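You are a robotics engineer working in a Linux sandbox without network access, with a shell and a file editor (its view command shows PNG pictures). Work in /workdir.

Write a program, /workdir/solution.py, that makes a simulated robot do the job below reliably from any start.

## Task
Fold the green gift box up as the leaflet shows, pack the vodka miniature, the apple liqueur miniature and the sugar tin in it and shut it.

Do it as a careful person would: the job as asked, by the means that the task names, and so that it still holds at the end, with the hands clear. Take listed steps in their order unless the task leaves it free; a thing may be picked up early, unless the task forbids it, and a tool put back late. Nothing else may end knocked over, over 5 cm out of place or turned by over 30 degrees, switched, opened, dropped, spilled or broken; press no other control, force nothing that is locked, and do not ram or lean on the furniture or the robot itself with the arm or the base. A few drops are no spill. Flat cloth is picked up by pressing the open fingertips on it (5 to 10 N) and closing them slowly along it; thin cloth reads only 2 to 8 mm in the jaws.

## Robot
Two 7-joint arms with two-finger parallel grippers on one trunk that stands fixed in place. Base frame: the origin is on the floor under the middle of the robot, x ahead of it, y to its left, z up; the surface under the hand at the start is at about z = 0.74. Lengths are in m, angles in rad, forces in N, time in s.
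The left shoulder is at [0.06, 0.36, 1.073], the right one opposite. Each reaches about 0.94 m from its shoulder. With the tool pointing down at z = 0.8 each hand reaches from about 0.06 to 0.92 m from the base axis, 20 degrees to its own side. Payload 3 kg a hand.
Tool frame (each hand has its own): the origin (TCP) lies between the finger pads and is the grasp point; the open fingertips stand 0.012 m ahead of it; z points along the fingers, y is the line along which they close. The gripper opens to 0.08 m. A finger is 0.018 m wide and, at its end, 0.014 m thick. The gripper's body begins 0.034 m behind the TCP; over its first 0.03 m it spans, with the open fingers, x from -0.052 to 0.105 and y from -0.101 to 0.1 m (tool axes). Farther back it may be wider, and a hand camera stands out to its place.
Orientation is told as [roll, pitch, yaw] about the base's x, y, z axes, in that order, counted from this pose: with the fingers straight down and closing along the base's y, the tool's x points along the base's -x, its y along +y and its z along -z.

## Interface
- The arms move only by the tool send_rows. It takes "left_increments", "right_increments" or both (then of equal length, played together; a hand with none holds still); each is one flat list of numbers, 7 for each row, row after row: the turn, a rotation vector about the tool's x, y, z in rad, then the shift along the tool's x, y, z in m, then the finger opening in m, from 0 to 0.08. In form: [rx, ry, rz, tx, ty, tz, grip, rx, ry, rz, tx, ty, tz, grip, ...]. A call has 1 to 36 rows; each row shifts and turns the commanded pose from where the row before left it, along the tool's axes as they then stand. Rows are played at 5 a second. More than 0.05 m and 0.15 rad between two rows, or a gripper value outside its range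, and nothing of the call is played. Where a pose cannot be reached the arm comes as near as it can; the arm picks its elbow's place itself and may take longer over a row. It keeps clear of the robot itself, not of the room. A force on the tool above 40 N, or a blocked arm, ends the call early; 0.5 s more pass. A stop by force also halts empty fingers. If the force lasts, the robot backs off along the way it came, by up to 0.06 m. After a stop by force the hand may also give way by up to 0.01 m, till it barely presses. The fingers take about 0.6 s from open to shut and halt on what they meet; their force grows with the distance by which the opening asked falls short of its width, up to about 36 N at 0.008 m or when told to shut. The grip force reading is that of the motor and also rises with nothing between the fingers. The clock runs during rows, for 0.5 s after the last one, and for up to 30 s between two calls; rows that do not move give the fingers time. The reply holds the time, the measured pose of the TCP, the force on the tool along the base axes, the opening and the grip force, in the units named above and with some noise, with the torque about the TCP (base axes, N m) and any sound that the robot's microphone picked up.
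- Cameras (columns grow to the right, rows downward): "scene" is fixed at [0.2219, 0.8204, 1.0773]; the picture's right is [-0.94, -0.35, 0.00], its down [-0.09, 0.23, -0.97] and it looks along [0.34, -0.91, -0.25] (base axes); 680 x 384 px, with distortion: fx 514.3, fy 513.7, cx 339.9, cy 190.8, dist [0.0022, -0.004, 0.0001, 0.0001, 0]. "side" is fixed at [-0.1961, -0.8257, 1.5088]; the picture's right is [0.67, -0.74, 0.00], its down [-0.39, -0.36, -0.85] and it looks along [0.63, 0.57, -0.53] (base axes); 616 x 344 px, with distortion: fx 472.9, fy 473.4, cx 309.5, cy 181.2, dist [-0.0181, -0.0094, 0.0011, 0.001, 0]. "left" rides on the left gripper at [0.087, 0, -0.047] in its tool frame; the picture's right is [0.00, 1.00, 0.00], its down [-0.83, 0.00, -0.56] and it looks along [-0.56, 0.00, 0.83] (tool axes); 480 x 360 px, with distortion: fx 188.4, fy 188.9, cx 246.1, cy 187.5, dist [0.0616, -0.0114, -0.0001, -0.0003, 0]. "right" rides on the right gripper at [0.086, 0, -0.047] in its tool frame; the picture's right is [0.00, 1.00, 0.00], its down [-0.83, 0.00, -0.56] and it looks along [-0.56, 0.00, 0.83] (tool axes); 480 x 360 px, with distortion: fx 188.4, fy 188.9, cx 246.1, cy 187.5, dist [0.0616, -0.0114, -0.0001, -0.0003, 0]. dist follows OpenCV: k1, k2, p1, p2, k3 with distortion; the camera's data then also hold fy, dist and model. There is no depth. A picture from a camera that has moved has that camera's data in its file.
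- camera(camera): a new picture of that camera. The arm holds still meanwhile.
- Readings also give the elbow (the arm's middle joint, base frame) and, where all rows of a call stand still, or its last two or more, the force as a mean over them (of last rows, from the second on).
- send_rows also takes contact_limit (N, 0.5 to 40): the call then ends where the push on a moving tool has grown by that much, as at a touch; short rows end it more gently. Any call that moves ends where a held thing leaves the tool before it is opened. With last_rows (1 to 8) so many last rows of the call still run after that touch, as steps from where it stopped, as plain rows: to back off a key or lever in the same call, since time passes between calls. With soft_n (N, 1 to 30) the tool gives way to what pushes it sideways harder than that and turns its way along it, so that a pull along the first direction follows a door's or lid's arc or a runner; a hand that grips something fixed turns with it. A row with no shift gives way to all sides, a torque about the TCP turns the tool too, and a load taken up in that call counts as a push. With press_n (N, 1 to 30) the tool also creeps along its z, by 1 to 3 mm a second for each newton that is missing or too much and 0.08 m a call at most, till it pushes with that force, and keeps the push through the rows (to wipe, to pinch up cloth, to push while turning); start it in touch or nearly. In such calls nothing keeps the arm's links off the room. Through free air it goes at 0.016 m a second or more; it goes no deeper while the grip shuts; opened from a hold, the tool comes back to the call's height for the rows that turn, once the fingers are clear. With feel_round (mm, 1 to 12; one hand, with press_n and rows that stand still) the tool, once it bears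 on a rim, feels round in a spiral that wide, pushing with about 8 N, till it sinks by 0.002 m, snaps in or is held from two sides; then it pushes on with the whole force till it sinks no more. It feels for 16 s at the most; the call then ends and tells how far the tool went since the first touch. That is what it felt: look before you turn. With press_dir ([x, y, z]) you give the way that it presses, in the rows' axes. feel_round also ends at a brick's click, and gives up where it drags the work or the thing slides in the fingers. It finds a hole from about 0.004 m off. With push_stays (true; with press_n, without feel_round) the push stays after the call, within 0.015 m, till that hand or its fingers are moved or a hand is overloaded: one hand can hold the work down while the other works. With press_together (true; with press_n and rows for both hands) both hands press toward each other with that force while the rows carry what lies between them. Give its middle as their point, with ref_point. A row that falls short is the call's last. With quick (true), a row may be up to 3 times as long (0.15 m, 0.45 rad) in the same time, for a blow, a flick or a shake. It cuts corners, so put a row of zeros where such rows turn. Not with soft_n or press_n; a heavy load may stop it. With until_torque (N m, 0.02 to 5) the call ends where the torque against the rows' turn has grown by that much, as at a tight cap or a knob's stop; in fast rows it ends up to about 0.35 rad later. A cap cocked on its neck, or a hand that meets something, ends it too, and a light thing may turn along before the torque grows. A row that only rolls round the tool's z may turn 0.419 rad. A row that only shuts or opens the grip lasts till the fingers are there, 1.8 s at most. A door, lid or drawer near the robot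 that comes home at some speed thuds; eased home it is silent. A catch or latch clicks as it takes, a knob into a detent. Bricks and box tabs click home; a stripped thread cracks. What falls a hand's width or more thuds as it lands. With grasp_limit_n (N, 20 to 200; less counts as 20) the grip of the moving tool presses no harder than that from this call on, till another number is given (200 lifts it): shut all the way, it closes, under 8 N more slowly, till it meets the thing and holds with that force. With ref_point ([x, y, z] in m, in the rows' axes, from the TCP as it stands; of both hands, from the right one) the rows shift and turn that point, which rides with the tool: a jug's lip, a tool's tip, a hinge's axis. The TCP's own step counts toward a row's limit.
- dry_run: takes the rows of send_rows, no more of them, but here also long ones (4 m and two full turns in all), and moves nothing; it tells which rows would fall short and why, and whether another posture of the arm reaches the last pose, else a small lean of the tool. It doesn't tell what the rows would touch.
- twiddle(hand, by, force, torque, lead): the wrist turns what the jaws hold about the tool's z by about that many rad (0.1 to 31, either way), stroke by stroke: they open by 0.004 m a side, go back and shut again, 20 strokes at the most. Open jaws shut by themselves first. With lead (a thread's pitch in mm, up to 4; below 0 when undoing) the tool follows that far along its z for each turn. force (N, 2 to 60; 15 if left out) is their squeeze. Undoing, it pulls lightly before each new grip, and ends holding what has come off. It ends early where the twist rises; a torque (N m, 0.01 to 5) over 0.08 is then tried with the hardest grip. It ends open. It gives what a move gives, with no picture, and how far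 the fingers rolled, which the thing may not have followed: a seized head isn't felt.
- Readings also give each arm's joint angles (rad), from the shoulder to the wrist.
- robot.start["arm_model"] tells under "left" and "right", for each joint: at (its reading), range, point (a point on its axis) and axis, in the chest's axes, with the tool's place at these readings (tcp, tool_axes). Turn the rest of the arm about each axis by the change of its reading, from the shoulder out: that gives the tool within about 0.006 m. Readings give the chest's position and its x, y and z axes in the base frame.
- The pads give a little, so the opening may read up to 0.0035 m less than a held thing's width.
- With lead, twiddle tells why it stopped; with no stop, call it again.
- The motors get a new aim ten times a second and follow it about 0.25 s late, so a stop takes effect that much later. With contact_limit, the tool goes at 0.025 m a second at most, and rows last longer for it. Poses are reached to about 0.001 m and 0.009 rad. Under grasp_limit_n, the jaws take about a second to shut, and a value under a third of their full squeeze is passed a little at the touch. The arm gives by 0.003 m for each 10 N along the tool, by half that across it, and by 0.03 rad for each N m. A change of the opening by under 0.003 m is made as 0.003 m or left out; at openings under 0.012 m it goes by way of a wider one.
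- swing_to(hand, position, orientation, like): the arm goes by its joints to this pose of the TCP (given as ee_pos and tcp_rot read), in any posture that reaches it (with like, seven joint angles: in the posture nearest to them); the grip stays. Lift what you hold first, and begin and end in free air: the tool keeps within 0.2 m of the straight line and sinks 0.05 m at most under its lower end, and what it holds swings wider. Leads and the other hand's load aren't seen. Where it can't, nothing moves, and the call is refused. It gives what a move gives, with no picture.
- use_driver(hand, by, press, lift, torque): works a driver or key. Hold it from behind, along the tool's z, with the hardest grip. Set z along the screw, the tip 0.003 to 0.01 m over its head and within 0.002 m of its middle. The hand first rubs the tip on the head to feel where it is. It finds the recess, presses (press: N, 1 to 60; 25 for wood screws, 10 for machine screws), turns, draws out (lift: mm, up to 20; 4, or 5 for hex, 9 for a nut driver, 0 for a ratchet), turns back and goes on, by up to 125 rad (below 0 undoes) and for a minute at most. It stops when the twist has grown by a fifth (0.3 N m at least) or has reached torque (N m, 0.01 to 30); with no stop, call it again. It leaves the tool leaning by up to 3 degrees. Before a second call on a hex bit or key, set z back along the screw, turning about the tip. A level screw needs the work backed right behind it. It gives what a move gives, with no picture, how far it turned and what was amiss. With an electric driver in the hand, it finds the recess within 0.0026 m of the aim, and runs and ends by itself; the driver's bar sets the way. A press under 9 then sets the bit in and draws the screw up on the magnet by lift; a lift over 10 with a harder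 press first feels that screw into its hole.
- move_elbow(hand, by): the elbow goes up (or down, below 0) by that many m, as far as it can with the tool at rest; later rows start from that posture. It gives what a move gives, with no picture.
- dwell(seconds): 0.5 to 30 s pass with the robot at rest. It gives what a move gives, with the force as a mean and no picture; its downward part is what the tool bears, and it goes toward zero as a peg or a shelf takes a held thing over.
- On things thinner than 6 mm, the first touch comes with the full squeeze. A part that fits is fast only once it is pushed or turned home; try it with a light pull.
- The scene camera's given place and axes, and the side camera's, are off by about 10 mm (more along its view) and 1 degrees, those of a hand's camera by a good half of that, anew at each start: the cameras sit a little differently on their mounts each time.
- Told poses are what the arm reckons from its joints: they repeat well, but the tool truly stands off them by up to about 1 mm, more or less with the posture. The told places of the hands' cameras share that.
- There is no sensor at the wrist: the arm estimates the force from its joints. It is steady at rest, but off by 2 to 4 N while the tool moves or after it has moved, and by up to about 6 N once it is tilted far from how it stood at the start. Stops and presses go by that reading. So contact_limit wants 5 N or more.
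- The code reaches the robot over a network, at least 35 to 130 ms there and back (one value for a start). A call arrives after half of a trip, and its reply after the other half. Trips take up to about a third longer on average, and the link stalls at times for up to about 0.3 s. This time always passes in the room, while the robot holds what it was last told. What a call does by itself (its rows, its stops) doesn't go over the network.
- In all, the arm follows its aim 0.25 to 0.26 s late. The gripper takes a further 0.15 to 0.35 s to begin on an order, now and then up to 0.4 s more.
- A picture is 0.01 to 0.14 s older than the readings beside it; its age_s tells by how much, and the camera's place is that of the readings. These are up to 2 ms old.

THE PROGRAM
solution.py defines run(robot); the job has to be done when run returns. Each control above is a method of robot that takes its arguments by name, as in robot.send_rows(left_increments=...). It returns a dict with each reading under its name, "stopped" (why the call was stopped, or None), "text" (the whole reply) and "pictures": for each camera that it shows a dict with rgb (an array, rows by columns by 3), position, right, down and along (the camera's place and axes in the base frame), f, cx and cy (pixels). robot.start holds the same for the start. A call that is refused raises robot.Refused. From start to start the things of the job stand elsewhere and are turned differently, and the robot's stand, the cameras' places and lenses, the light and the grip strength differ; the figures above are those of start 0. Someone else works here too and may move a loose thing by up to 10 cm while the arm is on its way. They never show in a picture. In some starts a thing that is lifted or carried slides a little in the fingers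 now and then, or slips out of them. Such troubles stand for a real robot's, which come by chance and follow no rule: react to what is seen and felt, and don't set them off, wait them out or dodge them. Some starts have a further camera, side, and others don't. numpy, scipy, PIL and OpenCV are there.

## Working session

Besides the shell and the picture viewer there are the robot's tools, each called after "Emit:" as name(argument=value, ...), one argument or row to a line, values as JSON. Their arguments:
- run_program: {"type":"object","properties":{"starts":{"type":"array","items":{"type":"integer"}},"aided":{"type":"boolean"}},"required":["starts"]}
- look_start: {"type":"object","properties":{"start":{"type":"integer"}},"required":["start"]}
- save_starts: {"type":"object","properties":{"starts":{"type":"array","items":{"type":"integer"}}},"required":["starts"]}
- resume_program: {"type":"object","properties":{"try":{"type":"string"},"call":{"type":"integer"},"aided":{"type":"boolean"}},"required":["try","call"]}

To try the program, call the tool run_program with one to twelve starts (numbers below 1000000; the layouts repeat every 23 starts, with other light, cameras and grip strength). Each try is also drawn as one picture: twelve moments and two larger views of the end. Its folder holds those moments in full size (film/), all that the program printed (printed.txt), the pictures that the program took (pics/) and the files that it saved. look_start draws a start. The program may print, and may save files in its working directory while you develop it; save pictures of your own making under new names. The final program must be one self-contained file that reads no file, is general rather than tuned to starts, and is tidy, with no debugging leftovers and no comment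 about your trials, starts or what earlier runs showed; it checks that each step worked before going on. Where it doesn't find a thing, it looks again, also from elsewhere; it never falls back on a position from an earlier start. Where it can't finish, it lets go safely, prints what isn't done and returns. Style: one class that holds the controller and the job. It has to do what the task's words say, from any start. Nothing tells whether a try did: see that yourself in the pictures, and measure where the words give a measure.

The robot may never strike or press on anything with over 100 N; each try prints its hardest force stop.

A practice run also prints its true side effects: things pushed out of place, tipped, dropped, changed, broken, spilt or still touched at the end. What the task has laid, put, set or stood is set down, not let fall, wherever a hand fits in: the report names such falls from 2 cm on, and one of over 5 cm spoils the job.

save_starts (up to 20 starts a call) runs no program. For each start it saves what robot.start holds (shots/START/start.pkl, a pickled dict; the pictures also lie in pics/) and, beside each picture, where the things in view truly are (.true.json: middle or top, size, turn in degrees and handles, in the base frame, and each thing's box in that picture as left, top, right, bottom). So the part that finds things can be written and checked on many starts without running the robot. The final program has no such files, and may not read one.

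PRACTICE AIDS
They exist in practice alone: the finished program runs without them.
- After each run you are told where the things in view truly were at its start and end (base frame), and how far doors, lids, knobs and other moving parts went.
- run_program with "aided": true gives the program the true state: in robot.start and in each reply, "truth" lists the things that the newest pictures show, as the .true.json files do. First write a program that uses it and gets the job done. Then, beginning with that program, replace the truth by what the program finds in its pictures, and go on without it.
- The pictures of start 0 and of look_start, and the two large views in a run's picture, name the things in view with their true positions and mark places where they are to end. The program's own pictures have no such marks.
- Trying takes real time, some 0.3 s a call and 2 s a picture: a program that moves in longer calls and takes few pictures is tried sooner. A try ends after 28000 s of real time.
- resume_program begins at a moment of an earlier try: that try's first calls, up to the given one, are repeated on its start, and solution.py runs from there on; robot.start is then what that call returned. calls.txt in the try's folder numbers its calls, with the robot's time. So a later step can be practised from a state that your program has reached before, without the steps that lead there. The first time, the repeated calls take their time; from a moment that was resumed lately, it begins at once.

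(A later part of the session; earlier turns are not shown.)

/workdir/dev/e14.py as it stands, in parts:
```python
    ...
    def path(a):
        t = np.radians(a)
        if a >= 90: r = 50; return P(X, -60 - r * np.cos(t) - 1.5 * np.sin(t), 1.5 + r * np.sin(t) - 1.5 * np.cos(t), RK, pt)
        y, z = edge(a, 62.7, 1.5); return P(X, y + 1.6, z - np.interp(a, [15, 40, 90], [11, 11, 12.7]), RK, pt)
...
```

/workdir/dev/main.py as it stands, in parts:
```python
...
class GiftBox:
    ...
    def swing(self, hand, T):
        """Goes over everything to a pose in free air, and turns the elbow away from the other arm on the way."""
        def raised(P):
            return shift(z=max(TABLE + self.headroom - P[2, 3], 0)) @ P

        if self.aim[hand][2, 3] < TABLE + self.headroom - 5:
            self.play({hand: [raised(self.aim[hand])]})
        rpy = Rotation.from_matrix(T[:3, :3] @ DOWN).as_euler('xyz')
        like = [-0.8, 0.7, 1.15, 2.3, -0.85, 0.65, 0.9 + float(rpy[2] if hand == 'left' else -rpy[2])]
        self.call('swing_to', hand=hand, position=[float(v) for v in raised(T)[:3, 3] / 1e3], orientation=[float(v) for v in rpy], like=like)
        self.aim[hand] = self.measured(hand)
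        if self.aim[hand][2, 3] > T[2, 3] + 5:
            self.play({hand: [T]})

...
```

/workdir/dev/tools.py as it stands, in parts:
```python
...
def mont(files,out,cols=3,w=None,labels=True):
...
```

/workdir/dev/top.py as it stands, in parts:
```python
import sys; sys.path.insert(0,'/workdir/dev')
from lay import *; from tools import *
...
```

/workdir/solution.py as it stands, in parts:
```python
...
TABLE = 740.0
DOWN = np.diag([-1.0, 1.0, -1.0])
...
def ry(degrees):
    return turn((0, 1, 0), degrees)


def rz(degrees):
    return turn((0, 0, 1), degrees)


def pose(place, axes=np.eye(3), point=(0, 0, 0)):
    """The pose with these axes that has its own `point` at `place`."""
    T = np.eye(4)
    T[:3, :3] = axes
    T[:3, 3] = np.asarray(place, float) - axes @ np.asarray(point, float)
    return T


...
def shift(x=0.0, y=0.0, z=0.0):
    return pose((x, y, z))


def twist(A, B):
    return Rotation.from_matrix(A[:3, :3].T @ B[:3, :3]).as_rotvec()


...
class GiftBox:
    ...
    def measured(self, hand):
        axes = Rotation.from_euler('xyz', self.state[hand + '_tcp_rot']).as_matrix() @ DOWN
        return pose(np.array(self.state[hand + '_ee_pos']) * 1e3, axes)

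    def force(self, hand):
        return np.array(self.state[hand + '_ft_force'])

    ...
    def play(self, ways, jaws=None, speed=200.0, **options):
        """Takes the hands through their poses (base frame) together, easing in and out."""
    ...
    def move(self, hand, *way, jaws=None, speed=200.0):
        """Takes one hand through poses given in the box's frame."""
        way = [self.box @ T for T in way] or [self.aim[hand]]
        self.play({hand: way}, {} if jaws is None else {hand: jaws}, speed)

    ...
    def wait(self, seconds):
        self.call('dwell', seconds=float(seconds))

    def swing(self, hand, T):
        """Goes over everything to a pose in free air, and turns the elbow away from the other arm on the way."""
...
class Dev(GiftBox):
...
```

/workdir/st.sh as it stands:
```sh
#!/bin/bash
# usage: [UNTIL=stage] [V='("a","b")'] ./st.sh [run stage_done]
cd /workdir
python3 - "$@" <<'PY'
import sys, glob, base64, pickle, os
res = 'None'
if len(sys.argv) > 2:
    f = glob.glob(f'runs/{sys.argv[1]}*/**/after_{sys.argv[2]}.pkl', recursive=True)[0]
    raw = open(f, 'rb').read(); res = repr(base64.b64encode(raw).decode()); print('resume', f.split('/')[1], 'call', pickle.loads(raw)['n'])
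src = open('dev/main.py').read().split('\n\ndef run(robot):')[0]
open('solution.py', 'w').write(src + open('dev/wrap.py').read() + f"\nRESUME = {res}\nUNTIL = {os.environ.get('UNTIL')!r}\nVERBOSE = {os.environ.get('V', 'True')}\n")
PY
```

Emit:
run_program(
  starts=[13,9,6,16],
  aided=true,
)

```text
start 13: the program ran to its end; ended at 41 s after 52 calls; force stops 0; side effects: gift box left side is still touched; picture: runs/054_start13/film.png
truly, at the start (base frame, m): green gift box middle [0.52, 0.038, 0.741], turned -85.0 degrees; vodka miniature middle [0.398, -0.221, 0.75], turned 159.0 degrees; green gift box inside top [0.524, 0.039, 0.743], turned -85.0 degrees; apple liqueur miniature middle [0.674, -0.24, 0.75], turned 70.0 degrees; sugar tin middle [0.62, 0.308, 0.749], turned 48.0 degrees; green gift box left back ear middle [0.6, 0.174, 0.741], turned to 0.0 degrees (shut 90.0, open 0.0); green gift box left outer wall middle [0.508, 0.173, 0.741], turned to 0.0 degrees (shut 90.0, open 0.0); green gift box left wall top middle [0.504, 0.207, 0.741], turned to 0.0 degrees (shut 90.0, open 0.0); green gift box left inner wall middle [0.501, 0.241, 0.741], turned to 0.0 degrees (shut 90.0, open 0.0); green gift box left lid wing middle [0.694, 0.17, 0.741], turned to 0.0 degrees (shut 90.0, open 0.0); green gift box back wall middle [0.613, 0.047, 0.741], turned to -0.0 degrees (shut 90.0, open 0.0); green gift box lid middle [0.704, 0.055, 0.741], turned to -0.0 degrees (shut 90.0, open 0.0); green gift box left front ear middle [0.417, 0.157, 0.741], turned to -0.0 degrees (shut 90.0, open 0.0); green gift box right inner wall middle [0.539, -0.165, 0.741], turned to 0.0 degrees (shut 90.0, open 0.0); green gift box right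 wall top middle [0.536, -0.131, 0.741], turned to 0.0 degrees (shut 90.0, open 0.0); green gift box front wall middle [0.428, 0.03, 0.741], turned to 0.0 degrees (shut 90.0, open 0.0)
truly, at the end (base frame, m): green gift box middle [0.523, 0.038, 0.742], turned -84.0 degrees; vodka miniature middle [0.398, -0.221, 0.75], turned 159.0 degrees; green gift box inside top [0.527, 0.038, 0.743], turned -84.0 degrees; apple liqueur miniature middle [0.674, -0.24, 0.75], turned 70.0 degrees; sugar tin middle [0.62, 0.308, 0.749], turned 48.0 degrees; green gift box left back ear middle [0.601, 0.175, 0.742], turned to 0.0 degrees (shut 90.0, open 0.0); green gift box left outer wall middle [0.509, 0.172, 0.741], turned to -0.0 degrees (shut 90.0, open 0.0); green gift box left wall top middle [0.505, 0.207, 0.741], turned to 0.1 degrees (shut 90.0, open 0.0); green gift box left lid wing middle [0.695, 0.173, 0.742], turned to 0.0 degrees (shut 90.0, open 0.0); green gift box left inner wall middle [0.501, 0.241, 0.742], turned to 0.0 degrees (shut 90.0, open 0.0); green gift box left front ear middle [0.419, 0.155, 0.749], turned to -0.0 degrees (shut 90.0, open 0.0); green gift box back wall middle [0.616, 0.048, 0.742], turned to 0.1 degrees (shut 90.0, open 0.0); green gift box front wall middle [0.432, 0.028, 0.75], turned to 15.4 degrees (shut 90.0, open 0.0); green gift box lid middle [0.707, 0.058, 0.742], turned to -0.1 degrees (shut 90.0, open 0.0); green gift box tuck flap middle [0.794, 0.068, 0.742], turned to -0.0 degrees (shut 90.0, open 0.0); green gift box right front ear middle [0.447, -0.099, 0.75], turned to -0.0 degrees (shut 90.0, open 0.0)
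truly, parts that move: green gift box left back ear turns from 90 (shut) to 0 (open) degrees: 0 at the start, 0 to 0 on the way, 0 at the end; green gift box left outer wall turns from 90 (shut) to 0 (open) degrees: 0 at the start, 0 to 0 on the way, -0 at the end; green gift box left wall top turns from 90 (shut) to 0 (open) degrees: 0 at the start, 0 to 0.1 on the way, 0.1 at the end; green gift box left inner wall turns from 90 (shut) to 0 (open) degrees: 0 at the start, 0 to 0 on the way, 0 at the end; green gift box left lid wing turns from 90 (shut) to 0 (open) degrees: 0 at the start, 0 to 0 on the way, 0 at the end; green gift box back wall turns from 90 (shut) to 0 (open) degrees: -0 at the start, -0 to 3.7 on the way, 0.1 at the end; green gift box lid turns from 90 (shut) to 0 (open) degrees: -0 at the start, -0.1 to 0.1 on the way, -0.1 at the end; green gift box left front ear turns from 90 (shut) to 0 (open) degrees: -0 at the start, -0 to -0 on the way, -0 at the end
#21 above: box[0 0 1]  | l w=80.0 F=[0 0 1] r w=76.0 F=[-1 -1  0]
#25 holder: box[ 0 -1  2]  | l w=80.0 F=[-3 -4 12] r w=76.0 F=[ 0 -2  0]
touch [ -79.6 -134.5   -2.     1. ] [0.8 0.9 0.3] stop [-130.3  122.1    0.9    1. ]
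free [ -80.4 -130.3   -1.4    1. ] [ 0.   0.  -1.9]
pre [ -80.6 -123.    -1.     1. ] [-7.2 -3.2  0.8]
#32 lift 6: box[0 2 2] F=3.7 | l w=79.6 F=[-1  4 10] r w=75.3 F=[ 0 -5 -3]
#36 lift 14: box[0 2 3] F=5.7 B=1.6 | l w=79.6 F=[-1  4 10] r w=75.3 F=[-1 -5 -4]
#40 lift 28: box[0 3 6] F=10.0 B=3.7 | l w=79.6 F=[ 0  5 12] r w=74.9 F=[  3 -10  -4]
#44 lift 45: box[0 4 3] F=33.8 B=1.1 | l w=79.2 F=[-1  7 10] r w=74.9 F=[  3 -11  -1]
#48 held: box[0 5 2] F=36.0 B=0.5 | l w=79.2 F=[-1  7 10] r w=75.3 F=[ 3 -9 -2]
#52 rest: box[0 3 2] F=15.4 | l w=79.6 F=[-1  2 12] r w=76.0 F=[0 1 0]

start 9: the program ran to its end; ended at 45 s after 52 calls; force stops 0; side effects: gift box left side is still touched; picture: runs/054_start9/film.png
truly, at the start (base frame, m): green gift box middle [0.415, 0.116, 0.741], turned -86.0 degrees; vodka miniature middle [0.359, -0.191, 0.75], turned 85.0 degrees; green gift box inside top [0.419, 0.116, 0.743], turned -86.0 degrees; apple liqueur miniature middle [0.572, -0.144, 0.75], turned 51.0 degrees; sugar tin middle [0.734, 0.337, 0.749], turned 168.0 degrees; green gift box left lid wing middle [0.592, 0.244, 0.741], turned to 0.0 degrees (shut 90.0, open 0.0); green gift box left back ear middle [0.498, 0.249, 0.741], turned to 0.0 degrees (shut 90.0, open 0.0); gift box leaflet middle [0.858, -0.023, 0.873], turned -96.0 degrees; green gift box lid middle [0.599, 0.129, 0.741], turned to -0.0 degrees (shut 90.0, open 0.0); green gift box back wall middle [0.508, 0.122, 0.741], turned to -0.0 degrees (shut 90.0, open 0.0); green gift box left outer wall middle [0.406, 0.25, 0.741], turned to 0.0 degrees (shut 90.0, open 0.0); green gift box left wall top middle [0.403, 0.285, 0.741], turned to 0.0 degrees (shut 90.0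, open 0.0); green gift box right lid wing middle [0.609, 0.014, 0.741], turned to 0.0 degrees (shut 90.0, open 0.0); green gift box left inner wall middle [0.401, 0.319, 0.741], turned to 0.0 degrees (shut 90.0, open 0.0); green gift box tuck flap middle [0.687, 0.135, 0.741], turned to -0.0 degrees (shut 90.0, open 0.0); green gift box right back ear middle [0.516, -0.005, 0.741], turned to 0.0 degrees (shut 90.0, open 0.0)
truly, at the end (base frame, m): green gift box middle [0.419, 0.115, 0.742], turned -85.0 degrees; vodka miniature middle [0.359, -0.191, 0.75], turned 85.0 degrees; green gift box inside top [0.423, 0.116, 0.743], turned -85.0 degrees; apple liqueur miniature middle [0.572, -0.144, 0.75], turned 51.0 degrees; sugar tin middle [0.734, 0.337, 0.749], turned 168.0 degrees; green gift box left back ear middle [0.5, 0.25, 0.742], turned to 0.0 degrees (shut 90.0, open 0.0); green gift box left outer wall middle [0.408, 0.25, 0.741], turned to -0.0 degrees (shut 90.0, open 0.0); green gift box left wall top middle [0.405, 0.285, 0.741], turned to 0.1 degrees (shut 90.0, open 0.0); green gift box left lid wing middle [0.594, 0.246, 0.742], turned to 0.1 degrees (shut 90.0, open 0.0); green gift box left inner wall middle [0.402, 0.319, 0.742], turned to 0.0 degrees (shut 90.0, open 0.0); green gift box left front ear middle [0.318, 0.235, 0.75], turned to 0.0 degrees (shut 90.0, open 0.0); green gift box back wall middle [0.512, 0.123, 0.741], turned to -0.0 degrees (shut 90.0, open 0.0); green gift box front wall middle [0.328, 0.108, 0.75], turned to 16.6 degrees (shut 90.0, open 0.0); green gift box lid middle [0.603, 0.131, 0.742], turned to 0.1 degrees (shut 90.0, open 0.0); green gift box tuck flap middle [0.69, 0.138, 0.742], turned to -0.0 degrees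 (shut 90.0, open 0.0); green gift box right front ear middle [0.339, -0.019, 0.75], turned to -0.0 degrees (shut 90.0, open 0.0)
truly, parts that move: green gift box left lid wing turns from 90 (shut) to 0 (open) degrees: 0 at the start, 0 to 0.1 on the way, 0.1 at the end; green gift box left back ear turns from 90 (shut) to 0 (open) degrees: 0 at the start, 0 to 0.2 on the way, 0 at the end; green gift box lid turns from 90 (shut) to 0 (open) degrees: -0 at the start, -0 to 0.1 on the way, 0.1 at the end; green gift box back wall turns from 90 (shut) to 0 (open) degrees: -0 at the start, -0 to 3.5 on the way, -0 at the end; green gift box left outer wall turns from 90 (shut) to 0 (open) degrees: 0 at the start, 0 to 0.1 on the way, -0 at the end; green gift box left wall top turns from 90 (shut) to 0 (open) degrees: 0 at the start, 0 to 0.1 on the way, 0.1 at the end; green gift box right lid wing turns from 90 (shut) to 0 (open) degrees: 0 at the start, 0 to 0 on the way, 0 at the end; green gift box left inner wall turns from 90 (shut) to 0 (open) degrees: 0 at the start, 0 to 0 on the way, 0 at the end
#21 above: box[0 0 1]  | l w=80.1 F=[-1  1  0] r w=75.9 F=[0 0 0]
#25 holder: box[0 0 2]  | l w=80.1 F=[-1  1 11] r w=75.9 F=[0 0 0]
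touch [ -79.6 -134.6   -0.9    1. ] [-0.8 -0.2 -0.7] stop [-129.2  121.1    0.2    1. ]
free [ -79.2 -129.5   -0.3    1. ] [ 0.6  0.  -0.6]
pre [ -79.7 -123.     0.3    1. ] [-5.3 -0.1  0.8]
#32 lift 6: box[1 2 2] F=3.4 | l w=79.0 F=[-1  3 10] r w=74.9 F=[ 0 -5 -1]
#36 lift 14: box[1 3 3] F=5.8 B=1.7 | l w=79.3 F=[-2  4 13] r w=74.9 F=[ 0 -3 -2]
#40 lift 28: box[1 3 5] F=11.1 B=3.5 | l w=79.0 F=[-2  6 13] r w=73.8 F=[ 3 -9 -2]
#44 lift 45: box[0 4 2] F=36.3 B=0.4 | l w=79.0 F=[-1  7 11] r w=74.1 F=[ 2 -8  0]
#48 held: box[0 4 2] F=37.8 | l w=79.0 F=[-2  7 11] r w=74.1 F=[ 2 -7  0]
#52 rest: box[1 4 2] F=16.6 | l w=79.8 F=[-2  5 11] r w=75.9 F=[ 0  2 -1]

start 6: the program ran to its end; ended at 41 s after 52 calls; force stops 0; side effects: gift box left side is still touched; picture: runs/054_start6/film.png
truly, at the start (base frame, m): green gift box middle [0.564, -0.011, 0.741], turned -76.0 degrees; vodka miniature middle [0.47, -0.333, 0.75], turned -119.0 degrees; green gift box inside top [0.568, -0.01, 0.743], turned -76.0 degrees; apple liqueur miniature middle [0.737, -0.268, 0.75], turned -115.0 degrees; sugar tin middle [0.526, 0.3, 0.749], turned 44.0 degrees; green gift box left wall top middle [0.524, 0.154, 0.741], turned to 0.0 degrees (shut 90.0, open 0.0); green gift box left inner wall middle [0.516, 0.187, 0.741], turned to 0.0 degrees (shut 90.0, open 0.0); green gift box left outer wall middle [0.533, 0.12, 0.741], turned to 0.0 degrees (shut 90.0, open 0.0); green gift box left front ear middle [0.445, 0.091, 0.741], turned to -0.0 degrees (shut 90.0, open 0.0); green gift box left back ear middle [0.624, 0.134, 0.741], turned to 0.0 degrees (shut 90.0, open 0.0); green gift box right inner wall middle [0.612, -0.21, 0.741], turned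 to 0.0 degrees (shut 90.0, open 0.0); green gift box right front ear middle [0.505, -0.157, 0.741], turned to -0.0 degrees (shut 90.0, open 0.0); green gift box right wall top middle [0.604, -0.177, 0.741], turned to 0.0 degrees (shut 90.0, open 0.0); green gift box right outer wall middle [0.596, -0.143, 0.741], turned to 0.0 degrees (shut 90.0, open 0.0); green gift box front wall middle [0.474, -0.033, 0.741], turned to 0.0 degrees (shut 90.0, open 0.0); green gift box left lid wing middle [0.717, 0.144, 0.741], turned to 0.0 degrees (shut 90.0, open 0.0)
truly, at the end (base frame, m): green gift box middle [0.567, -0.011, 0.742], turned -76.0 degrees; vodka miniature middle [0.47, -0.333, 0.75], turned -119.0 degrees; green gift box inside top [0.571, -0.01, 0.743], turned -76.0 degrees; apple liqueur miniature middle [0.737, -0.268, 0.75], turned -115.0 degrees; sugar tin middle [0.526, 0.3, 0.749], turned 44.0 degrees; green gift box left back ear middle [0.624, 0.135, 0.742], turned to 0.1 degrees (shut 90.0, open 0.0); green gift box left outer wall middle [0.534, 0.119, 0.741], turned to -0.0 degrees (shut 90.0, open 0.0); green gift box left wall top middle [0.525, 0.153, 0.741], turned to 0.1 degrees (shut 90.0, open 0.0); green gift box left lid wing middle [0.718, 0.147, 0.742], turned to 0.1 degrees (shut 90.0, open 0.0); green gift box left inner wall middle [0.516, 0.186, 0.742], turned to -0.0 degrees (shut 90.0, open 0.0); green gift box left front ear middle [0.448, 0.09, 0.749], turned to 0.0 degrees (shut 90.0, open 0.0); green gift box back wall middle [0.657, 0.012, 0.741], turned to 0.0 degrees (shut 90.0, open 0.0); green gift box front wall middle [0.478, -0.034, 0.75], turned to 15.0 degrees (shut 90.0, open 0.0); green gift box lid middle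 [0.746, 0.035, 0.742], turned to 0.0 degrees (shut 90.0, open 0.0); green gift box tuck flap middle [0.831, 0.056, 0.742], turned to -0.0 degrees (shut 90.0, open 0.0); green gift box right front ear middle [0.511, -0.157, 0.749], turned to 0.0 degrees (shut 90.0, open 0.0)
truly, parts that move: green gift box left wall top turns from 90 (shut) to 0 (open) degrees: 0 at the start, 0 to 0.1 on the way, 0.1 at the end; green gift box left inner wall turns from 90 (shut) to 0 (open) degrees: 0 at the start, 0 to 0 on the way, -0 at the end; green gift box left outer wall turns from 90 (shut) to 0 (open) degrees: 0 at the start, 0 to 0 on the way, -0 at the end; green gift box left front ear turns from 90 (shut) to 0 (open) degrees: -0 at the start, -0 to -0 on the way, 0 at the end; green gift box left back ear turns from 90 (shut) to 0 (open) degrees: 0 at the start, 0 to 0.1 on the way, 0.1 at the end; green gift box right inner wall turns from 90 (shut) to 0 (open) degrees: 0 at the start, 0 to 0 on the way, 0 at the end; green gift box right front ear turns from 90 (shut) to 0 (open) degrees: -0 at the start, -0 to -0 on the way, 0 at the end; green gift box right wall top turns from 90 (shut) to 0 (open) degrees: 0 at the start, 0 to 0 on the way, 0 at the end
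#21 above: box[0 0 1]  | l w=80.1 F=[-1  0 -1] r w=75.9 F=[-2 -1 -2]
#25 holder: box[ 1 -1  2]  | l w=79.8 F=[-2 -1 16] r w=75.9 F=[-1 -1 -2]
touch [ -81.9 -135.5   -0.3    1. ] [-1.   0.9  0.2] stop [-132.8  121.7    0.4    1. ]
free [ -82.5 -131.7    1.3    1. ] [-1.7  0.5 -1.5]
pre [ -82.1 -124.2    1.4    1. ] [-8.6 -1.1  1.9]
#32 lift 6: box[0 1 2] F=3.9 | l w=78.8 F=[-2  1 15] r w=75.4 F=[ 0 -4 -4]
#36 lift 14: box[0 2 3] F=6.3 B=1.4 | l w=79.6 F=[-2  1 15] r w=75.4 F=[ 0 -6 -3]
#40 lift 28: box[0 2 5] F=11.3 B=3.3 | l w=79.6 F=[-1  5 14] r w=74.6 F=[ -1 -10  -2]
#44 lift 45: box[1 4 2] F=34.3 B=0.9 | l w=79.3 F=[-2  8 12] r w=74.9 F=[ 2 -8 -1]
#48 held: box[1 4 2] F=35.9 | l w=79.3 F=[-1  7 12] r w=75.1 F=[ 1 -7 -1]
#52 rest: box[1 3 2] F=15.0 B=0.0 | l w=79.8 F=[-2  6 13] r w=75.9 F=[0 0 0]

start 16: the program ran to its end; ended at 43 s after 52 calls; force stops 0; side effects: gift box left side is still touched; picture: runs/054_start16/film.png
truly, at the start (base frame, m): green gift box middle [0.479, 0.112, 0.741], turned -75.0 degrees; vodka miniature middle [0.741, -0.074, 0.75], turned -29.0 degrees; green gift box inside top [0.482, 0.113, 0.743], turned -75.0 degrees; apple liqueur miniature middle [0.506, -0.212, 0.75], turned -107.0 degrees; sugar tin middle [0.622, 0.403, 0.749], turned 28.0 degrees; green gift box left back ear middle [0.535, 0.259, 0.741], turned to 0.0 degrees (shut 90.0, open 0.0); green gift box left lid wing middle [0.628, 0.271, 0.741], turned to 0.0 degrees (shut 90.0, open 0.0); green gift box left outer wall middle [0.444, 0.243, 0.741], turned to 0.0 degrees (shut 90.0, open 0.0); green gift box left wall top middle [0.435, 0.276, 0.741], turned to 0.0 degrees (shut 90.0, open 0.0); green gift box left inner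 wall middle [0.426, 0.309, 0.741], turned to 0.0 degrees (shut 90.0, open 0.0); green gift box back wall middle [0.569, 0.136, 0.741], turned to -0.0 degrees (shut 90.0, open 0.0); green gift box lid middle [0.657, 0.159, 0.741], turned to -0.0 degrees (shut 90.0, open 0.0); green gift box right inner wall middle [0.531, -0.085, 0.741], turned to 0.0 degrees (shut 90.0, open 0.0); green gift box left front ear middle [0.357, 0.212, 0.741], turned to -0.0 degrees (shut 90.0, open 0.0); green gift box right wall top middle [0.522, -0.052, 0.741], turned to 0.0 degrees (shut 90.0, open 0.0); green gift box right back ear middle [0.6, 0.012, 0.741], turned to 0.0 degrees (shut 90.0, open 0.0)
truly, at the end (base frame, m): green gift box middle [0.482, 0.112, 0.742], turned -74.0 degrees; vodka miniature middle [0.741, -0.074, 0.75], turned -29.0 degrees; green gift box inside top [0.486, 0.113, 0.743], turned -74.0 degrees; apple liqueur miniature middle [0.506, -0.212, 0.75], turned -107.0 degrees; sugar tin middle [0.622, 0.403, 0.749], turned 28.0 degrees; green gift box left back ear middle [0.536, 0.26, 0.742], turned to 0.0 degrees (shut 90.0, open 0.0); green gift box left outer wall middle [0.446, 0.242, 0.741], turned to -0.0 degrees (shut 90.0, open 0.0); green gift box left wall top middle [0.437, 0.276, 0.741], turned to 0.0 degrees (shut 90.0, open 0.0); green gift box left lid wing middle [0.63, 0.273, 0.742], turned to 0.1 degrees (shut 90.0, open 0.0); green gift box left inner wall middle [0.427, 0.309, 0.742], turned to -0.0 degrees (shut 90.0, open 0.0); green gift box left front ear middle [0.361, 0.211, 0.75], turned to 0.0 degrees (shut 90.0, open 0.0); green gift box back wall middle [0.572, 0.137, 0.741], turned to -0.0 degrees (shut 90.0, open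 0.0); green gift box front wall middle [0.394, 0.088, 0.75], turned to 16.0 degrees (shut 90.0, open 0.0); green gift box lid middle [0.66, 0.162, 0.742], turned to 0.0 degrees (shut 90.0, open 0.0); green gift box tuck flap middle [0.744, 0.185, 0.742], turned to -0.0 degrees (shut 90.0, open 0.0); green gift box right front ear middle [0.429, -0.035, 0.75], turned to -0.0 degrees (shut 90.0, open 0.0)
truly, parts that move: green gift box left back ear turns from 90 (shut) to 0 (open) degrees: 0 at the start, 0 to 0.3 on the way, 0 at the end; green gift box left lid wing turns from 90 (shut) to 0 (open) degrees: 0 at the start, 0 to 0.1 on the way, 0.1 at the end; green gift box left outer wall turns from 90 (shut) to 0 (open) degrees: 0 at the start, 0 to 0.1 on the way, -0 at the end; green gift box left wall top turns from 90 (shut) to 0 (open) degrees: 0 at the start, 0 to 0 on the way, 0 at the end; green gift box left inner wall turns from 90 (shut) to 0 (open) degrees: 0 at the start, 0 to 0 on the way, -0 at the end; green gift box back wall turns from 90 (shut) to 0 (open) degrees: -0 at the start, -0 to 3.3 on the way, -0 at the end; green gift box lid turns from 90 (shut) to 0 (open) degrees: -0 at the start, -0 to 0.1 on the way, 0 at the end; green gift box right inner wall turns from 90 (shut) to 0 (open) degrees: 0 at the start, 0 to 0 on the way, 0 at the end
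#21 above: box[0 0 1]  | l w=80.0 F=[-1  1  0] r w=75.9 F=[1 0 0]
#25 holder: box[ 0 -1  2]  | l w=80.0 F=[-4  0 14] r w=75.9 F=[1 0 0]
touch [ -79.4 -133.4   -0.4    1. ] [-0.6 -1.2  0.8] stop [-131.1  121.     0.8    1. ]
free [ -79.9 -129.3    0.3    1. ] [-0.4 -0.8  0.3]
pre [ -79.7 -123.1    0.6    1. ] [-8.1 -1.4  2.5]
#32 lift 6: box[0 1 2] F=3.6 | l w=78.9 F=[-4  2 13] r w=74.7 F=[ 2 -9 -2]
#36 lift 14: box[0 1 3] F=6.5 B=1.3 | l w=78.9 F=[-4  3 14] r w=75.0 F=[ 5 -8 -3]
#40 lift 28: box[1 3 5] F=11.6 B=3.3 | l w=79.1 F=[-4  7 12] r w=74.3 F=[  2 -12  -2]
#44 lift 45: box[0 4 2] F=35.6 B=0.5 | l w=79.1 F=[-4  9 10] r w=74.5 F=[ -1 -10   1]
#48 held: box[0 4 2] F=37.3 | l w=79.4 F=[-4  8 10] r w=74.7 F=[-1 -8  1]
#52 rest: box[1 3 2] F=16.0 | l w=80.0 F=[-4  6 10] r w=75.9 F=[ 0 -2 -1]
```

```bash
cd /workdir
cat > dev/x2.py <<'EOF'

def run(robot):
    s = Dev(robot)
    def err(t, h):
        M = s.measured(h); A = s.aim[h]
        print(t, h[0], (M[:3, 3] - A[:3, 3]).round(1), (A[:3, :3] @ twist(A, M) * 1e3).round(1), s.force(h))
    for h, side in (('left', -1), ('right', 1)):
        T = pose((430, -side * 230, TABLE + 380), ry(10) @ DOWN)
        s.swing(h, T); s.aim[h] = T; err('swing', h)
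        if side < 0: print(s.state['text'][:200])
        s.wait(1); err('wait', h)
        s.move(h); err('still', h)
        for d, R in (((0, 0, -300), DOWN), ((0, 0, -310), DOWN), ((0, 0, -305), DOWN), ((100, 0, -305), rz(side * 90) @ DOWN), ((95, 0, -305), rz(side * 90) @ DOWN), ((95, side * 100, -305), rz(side * 90) @ DOWN)):
            s.play({h: [pose(T[:3, 3] + d, R)]}); err(str(d), h)
        s.wait(2); err('wait', h)
        T = pose((430, -side * 260, TABLE + 300), rz(side * 60) @ DOWN)
        s.swing(h, T); s.aim[h] = T; err('swing', h)
        s.play({h: [shift(z=-230) @ T]}); err('down', h)
EOF
./st.sh && cat dev/x2.py >> solution.py
```

```text
(no output)
```

Emit:
run_program(
  starts=[13],
  aided=true,
)

```text
start 13: the program ran to its end; ended at 58 s after 26 calls; force stops 0; side effects: none; picture: runs/055_start13/film.png
truly, at the start (base frame, m): green gift box middle [0.52, 0.038, 0.741], turned -85.0 degrees; vodka miniature middle [0.398, -0.221, 0.75], turned 159.0 degrees; green gift box inside top [0.524, 0.039, 0.743], turned -85.0 degrees; apple liqueur miniature middle [0.674, -0.24, 0.75], turned 70.0 degrees; sugar tin middle [0.62, 0.308, 0.749], turned 48.0 degrees; green gift box left back ear middle [0.6, 0.174, 0.741], turned to 0.0 degrees (shut 90.0, open 0.0); green gift box left outer wall middle [0.508, 0.173, 0.741], turned to 0.0 degrees (shut 90.0, open 0.0); green gift box left wall top middle [0.504, 0.207, 0.741], turned to 0.0 degrees (shut 90.0, open 0.0); green gift box left inner wall middle [0.501, 0.241, 0.741], turned to 0.0 degrees (shut 90.0, open 0.0); green gift box left lid wing middle [0.694, 0.17, 0.741], turned to 0.0 degrees (shut 90.0, open 0.0); green gift box back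 wall middle [0.613, 0.047, 0.741], turned to -0.0 degrees (shut 90.0, open 0.0); green gift box lid middle [0.704, 0.055, 0.741], turned to -0.0 degrees (shut 90.0, open 0.0); green gift box left front ear middle [0.417, 0.157, 0.741], turned to -0.0 degrees (shut 90.0, open 0.0); green gift box right inner wall middle [0.539, -0.165, 0.741], turned to 0.0 degrees (shut 90.0, open 0.0); green gift box right wall top middle [0.536, -0.131, 0.741], turned to 0.0 degrees (shut 90.0, open 0.0); green gift box front wall middle [0.428, 0.03, 0.741], turned to 0.0 degrees (shut 90.0, open 0.0)
truly, at the end (base frame, m): green gift box middle [0.52, 0.038, 0.741], turned -85.0 degrees; vodka miniature middle [0.398, -0.221, 0.75], turned 159.0 degrees; green gift box inside top [0.524, 0.039, 0.743], turned -85.0 degrees; apple liqueur miniature middle [0.674, -0.24, 0.75], turned 70.0 degrees; sugar tin middle [0.62, 0.308, 0.749], turned 48.0 degrees; green gift box left inner wall middle [0.501, 0.241, 0.741], turned to 0.0 degrees (shut 90.0, open 0.0); green gift box left wall top middle [0.504, 0.207, 0.741], turned to 0.0 degrees (shut 90.0, open 0.0); green gift box left front ear middle [0.417, 0.157, 0.741], turned to -0.0 degrees (shut 90.0, open 0.0); green gift box left outer wall middle [0.508, 0.173, 0.741], turned to 0.0 degrees (shut 90.0, open 0.0); green gift box right inner wall middle [0.539, -0.165, 0.741], turned to 0.0 degrees (shut 90.0, open 0.0); green gift box right front ear middle [0.44, -0.097, 0.741], turned to -0.0 degrees (shut 90.0, open 0.0); green gift box right wall top middle [0.536, -0.131, 0.741], turned to 0.0 degrees (shut 90.0, open 0.0); green gift box left back ear middle [0.6, 0.174, 0.741], turned to 0.0 degrees (shut 90.0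, open 0.0); green gift box right outer wall middle [0.533, -0.096, 0.741], turned to 0.0 degrees (shut 90.0, open 0.0); green gift box front wall middle [0.428, 0.03, 0.741], turned to 0.0 degrees (shut 90.0, open 0.0); green gift box right back ear middle [0.623, -0.08, 0.741], turned to 0.0 degrees (shut 90.0, open 0.0)
truly, parts that move: green gift box left back ear turns from 90 (shut) to 0 (open) degrees: 0 at the start, 0 to 0 on the way, 0 at the end; green gift box left outer wall turns from 90 (shut) to 0 (open) degrees: 0 at the start, 0 to 0 on the way, 0 at the end; green gift box left wall top turns from 90 (shut) to 0 (open) degrees: 0 at the start, 0 to 0 on the way, 0 at the end; green gift box left inner wall turns from 90 (shut) to 0 (open) degrees: 0 at the start, 0 to 0 on the way, 0 at the end; green gift box left lid wing turns from 90 (shut) to 0 (open) degrees: 0 at the start, 0 to 0 on the way, 0 at the end; green gift box back wall turns from 90 (shut) to 0 (open) degrees: -0 at the start, -0 to -0 on the way, -0 at the end; green gift box lid turns from 90 (shut) to 0 (open) degrees: -0 at the start, -0 to -0 on the way, -0 at the end; green gift box left front ear turns from 90 (shut) to 0 (open) degrees: -0 at the start, -0 to -0 on the way, -0 at the end
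swing l [ 0.1 -0.1  0. ] [ 2.  -5.5 -2.3] [-0.4 -0.3 -0.2]
clock: 1.6
left_ee_pos: [0.4301, 0.2299, 1.12]
left_tcp_rot: [0.002, 0.169, -0.002]
left_ft_force: [-0.4, -0.3, -0.2]
left_torque: [0.04, -0.06, 0.02]
left_grip_width: 0.08
left_gripper_force: 0.1
lef
wait l [-0.2 -0.1  0.2] [ 0.   0.5 -2. ] [-0.4 -0.7  0.2]
still l [-0.2 -0.1  0.3] [ 0.   0.5 -2. ] [-0.5 -0.8  0.2]
(0, 0, -300) l [-0.5 -0.2  0. ] [ 0.  4. -3.] [-0.4  0.4  0.6]
(0, 0, -310) l [-0.2  0.   0.4] [ 0.  4. -3.] [-0.2  0.   0. ]
(0, 0, -305) l [-0.3 -0.4  0.3] [ 0.  4. -3.] [-0.4 -0.6 -0.6]
(100, 0, -305) l [-0.7  0.   0.3] [-2.  -0.   1.8] [-0.8 -0.2  0.3]
(95, 0, -305) l [-0.4 -0.2  0.3] [-2.  -0.   1.8] [ 0.1 -0.9 -0.2]
(95, -100, -305) l [-0.5  0.5  0.1] [-2.  -0.   1.8] [ 0.3 -0.4  1.5]
wait l [-0.4  0.6  0.2] [-2.  -0.   1.8] [ 0.3 -0.4  1.5]
swing l [0.  0.6 0.1] [-1.7 -1.   0.2] [-0.1 -0.5  0.3]
down l [-0.3 -0.1  0. ] [-1.   1.7 -1.8] [-0.2  0.2  1.2]
swing r [0.1 0.1 0. ] [-3.  -1.5 -1.5] [ 0.8  1.8 -0.8]
wait r [ 0.3  0.1 -0.2] [-3.   1.5 -1.5] [ 1.4  1.6 -0.6]
still r [ 0.3  0.1 -0.2] [-3.   1.5 -1.5] [ 1.3  1.6 -0.6]
(0, 0, -300) r [-0.4 -0.2 -0.4] [ 3. -2.  3.] [ 0.1  0.3 -0.4]
(0, 0, -310) r [0.  0.  0.5] [ 3. -2.  3.] [ 0.8  1.8 -0.6]
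(0, 0, -305) r [0.1 0.  0.2] [ 3. -2.  3.] [-0.6  1.3 -2.1]
(100, 0, -305) r [-0.6 -0.2 -0.1] [ 1.  -2.  -1.8] [-1.3 -1.2 -1.4]
(95, 0, -305) r [ 0.  -0.7 -0.2] [ 1.  -4.  -1.8] [ 0.3 -0.4 -1.8]
(95, 100, -305) r [-0.6 -0.1  0.2] [ 1.  -2.  -1.8] [ 0.9  0.8 -1.9]
wait r [-0.5 -0.2  0.3] [ 1.  -2.  -1.8] [ 0.9  0.7 -1.9]
swing r [-0.2 -0.4  0.6] [ 1.7 -1.  -0.2] [ 2.3  3.1 -2.5]
down r [-0.4  0.3  0.1] [0.  0.  1.8] [ 0.3  0.6 -1.5]
```

```bash
cd /workdir
sed -i 's/^        self.aim\[hand\] = self.measured(hand)$/        self.aim[hand] = raised(T)/' dev/main.py && cat > dev/data.py <<'EOF'
import sys, glob, json, pickle, cv2, numpy as np
sys.path.insert(0, '/workdir/dev')
from main import *
def mine(k):
    for a, b in (('front wall', 'front'), ('back wall', 'back'), ('tuck flap', 'tuck'), ('outer wall', 'wall'), ('wall top', 'top'), ('inner wall', 'inner'), ('lid wing', 'wing')): k = k.replace(a, b)
    return k
def true_box(t):
    b = t['green gift box']; c = np.array(b['centre']); yaw = b['yaw']; num = []
    for k, off in (('tuck flap', 90), ('lid', 90), ('back wall', 90), ('left inner wall', 180), ('right inner wall', 0), ('left wall top', 180), ('right wall top', 0), ('left outer wall', 180), ('right outer wall', 0), ('front wall', -90)):
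        if k in t and 'pivot' in t[k] and t[k].get('at') == b.get('at'):
            v = np.array(t[k]['pivot']) - c
            d = (np.degrees(np.arctan2(v[1], v[0])) - off - yaw + 180) % 360 - 180
            if abs(d) < 1 and np.linalg.norm(v) > 0.1: num.append(d)
    if num: yaw += np.mean(num)
    return pose([c[0] * 1e3, c[1] * 1e3, TABLE], rz(yaw))
def picture(f):
    p = {k: np.array(v) if isinstance(v, list) else v for k, v in json.load(open(f[:-4] + '.json')).items()}
    p['rgb'] = cv2.imread(f)[..., ::-1].copy(); return p
def load(run):
    d = glob.glob(f'/workdir/runs/{run}')[0]; out = []
    with open(glob.glob(d + '/**/views.pkl', recursive=True)[0], 'rb') as f:
        while True:
            try: out.append(pickle.load(f))
            except EOFError: break
    fs = [f for f in sorted(glob.glob(d + '/pics/*.png'), key=lambda f: int(f.split('/')[-1].split('_')[0])) if '/000_' not in f][-len(out):]
    for o, f in zip(out, fs):
        assert o['camera'] in f.split('/')[-1]
        o['file'] = f
        if 'green gift box' in o['truth']: o['true'] = true_box(o['truth']); o['folds'] = {mine(k): v['now'] for k, v in o['truth'].items() if 'now' in v}
    return out
EOF
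cat > /tmp/a.py <<'EOF'
import sys; sys.path.insert(0,'dev')
from data import *; from tools import *
V=[v for v in load('054_start13') if v['tag']=='cal']
ims=[]
for v in V:
    im=cv2.imread(v['file']); ims.append(im)
for v in V[4:]:
    im=cv2.imread(v['file']).astype(float); E=im[...,1]-(im[...,0]+im[...,2])/2
    ims.append(cv2.cvtColor(np.clip(E*3.5+30,0,255).astype('u1'),cv2.COLOR_GRAY2BGR))
mont(ims,'v/m.png',4,480)
EOF
python3 /tmp/a.py
```

```text
(no output)
```

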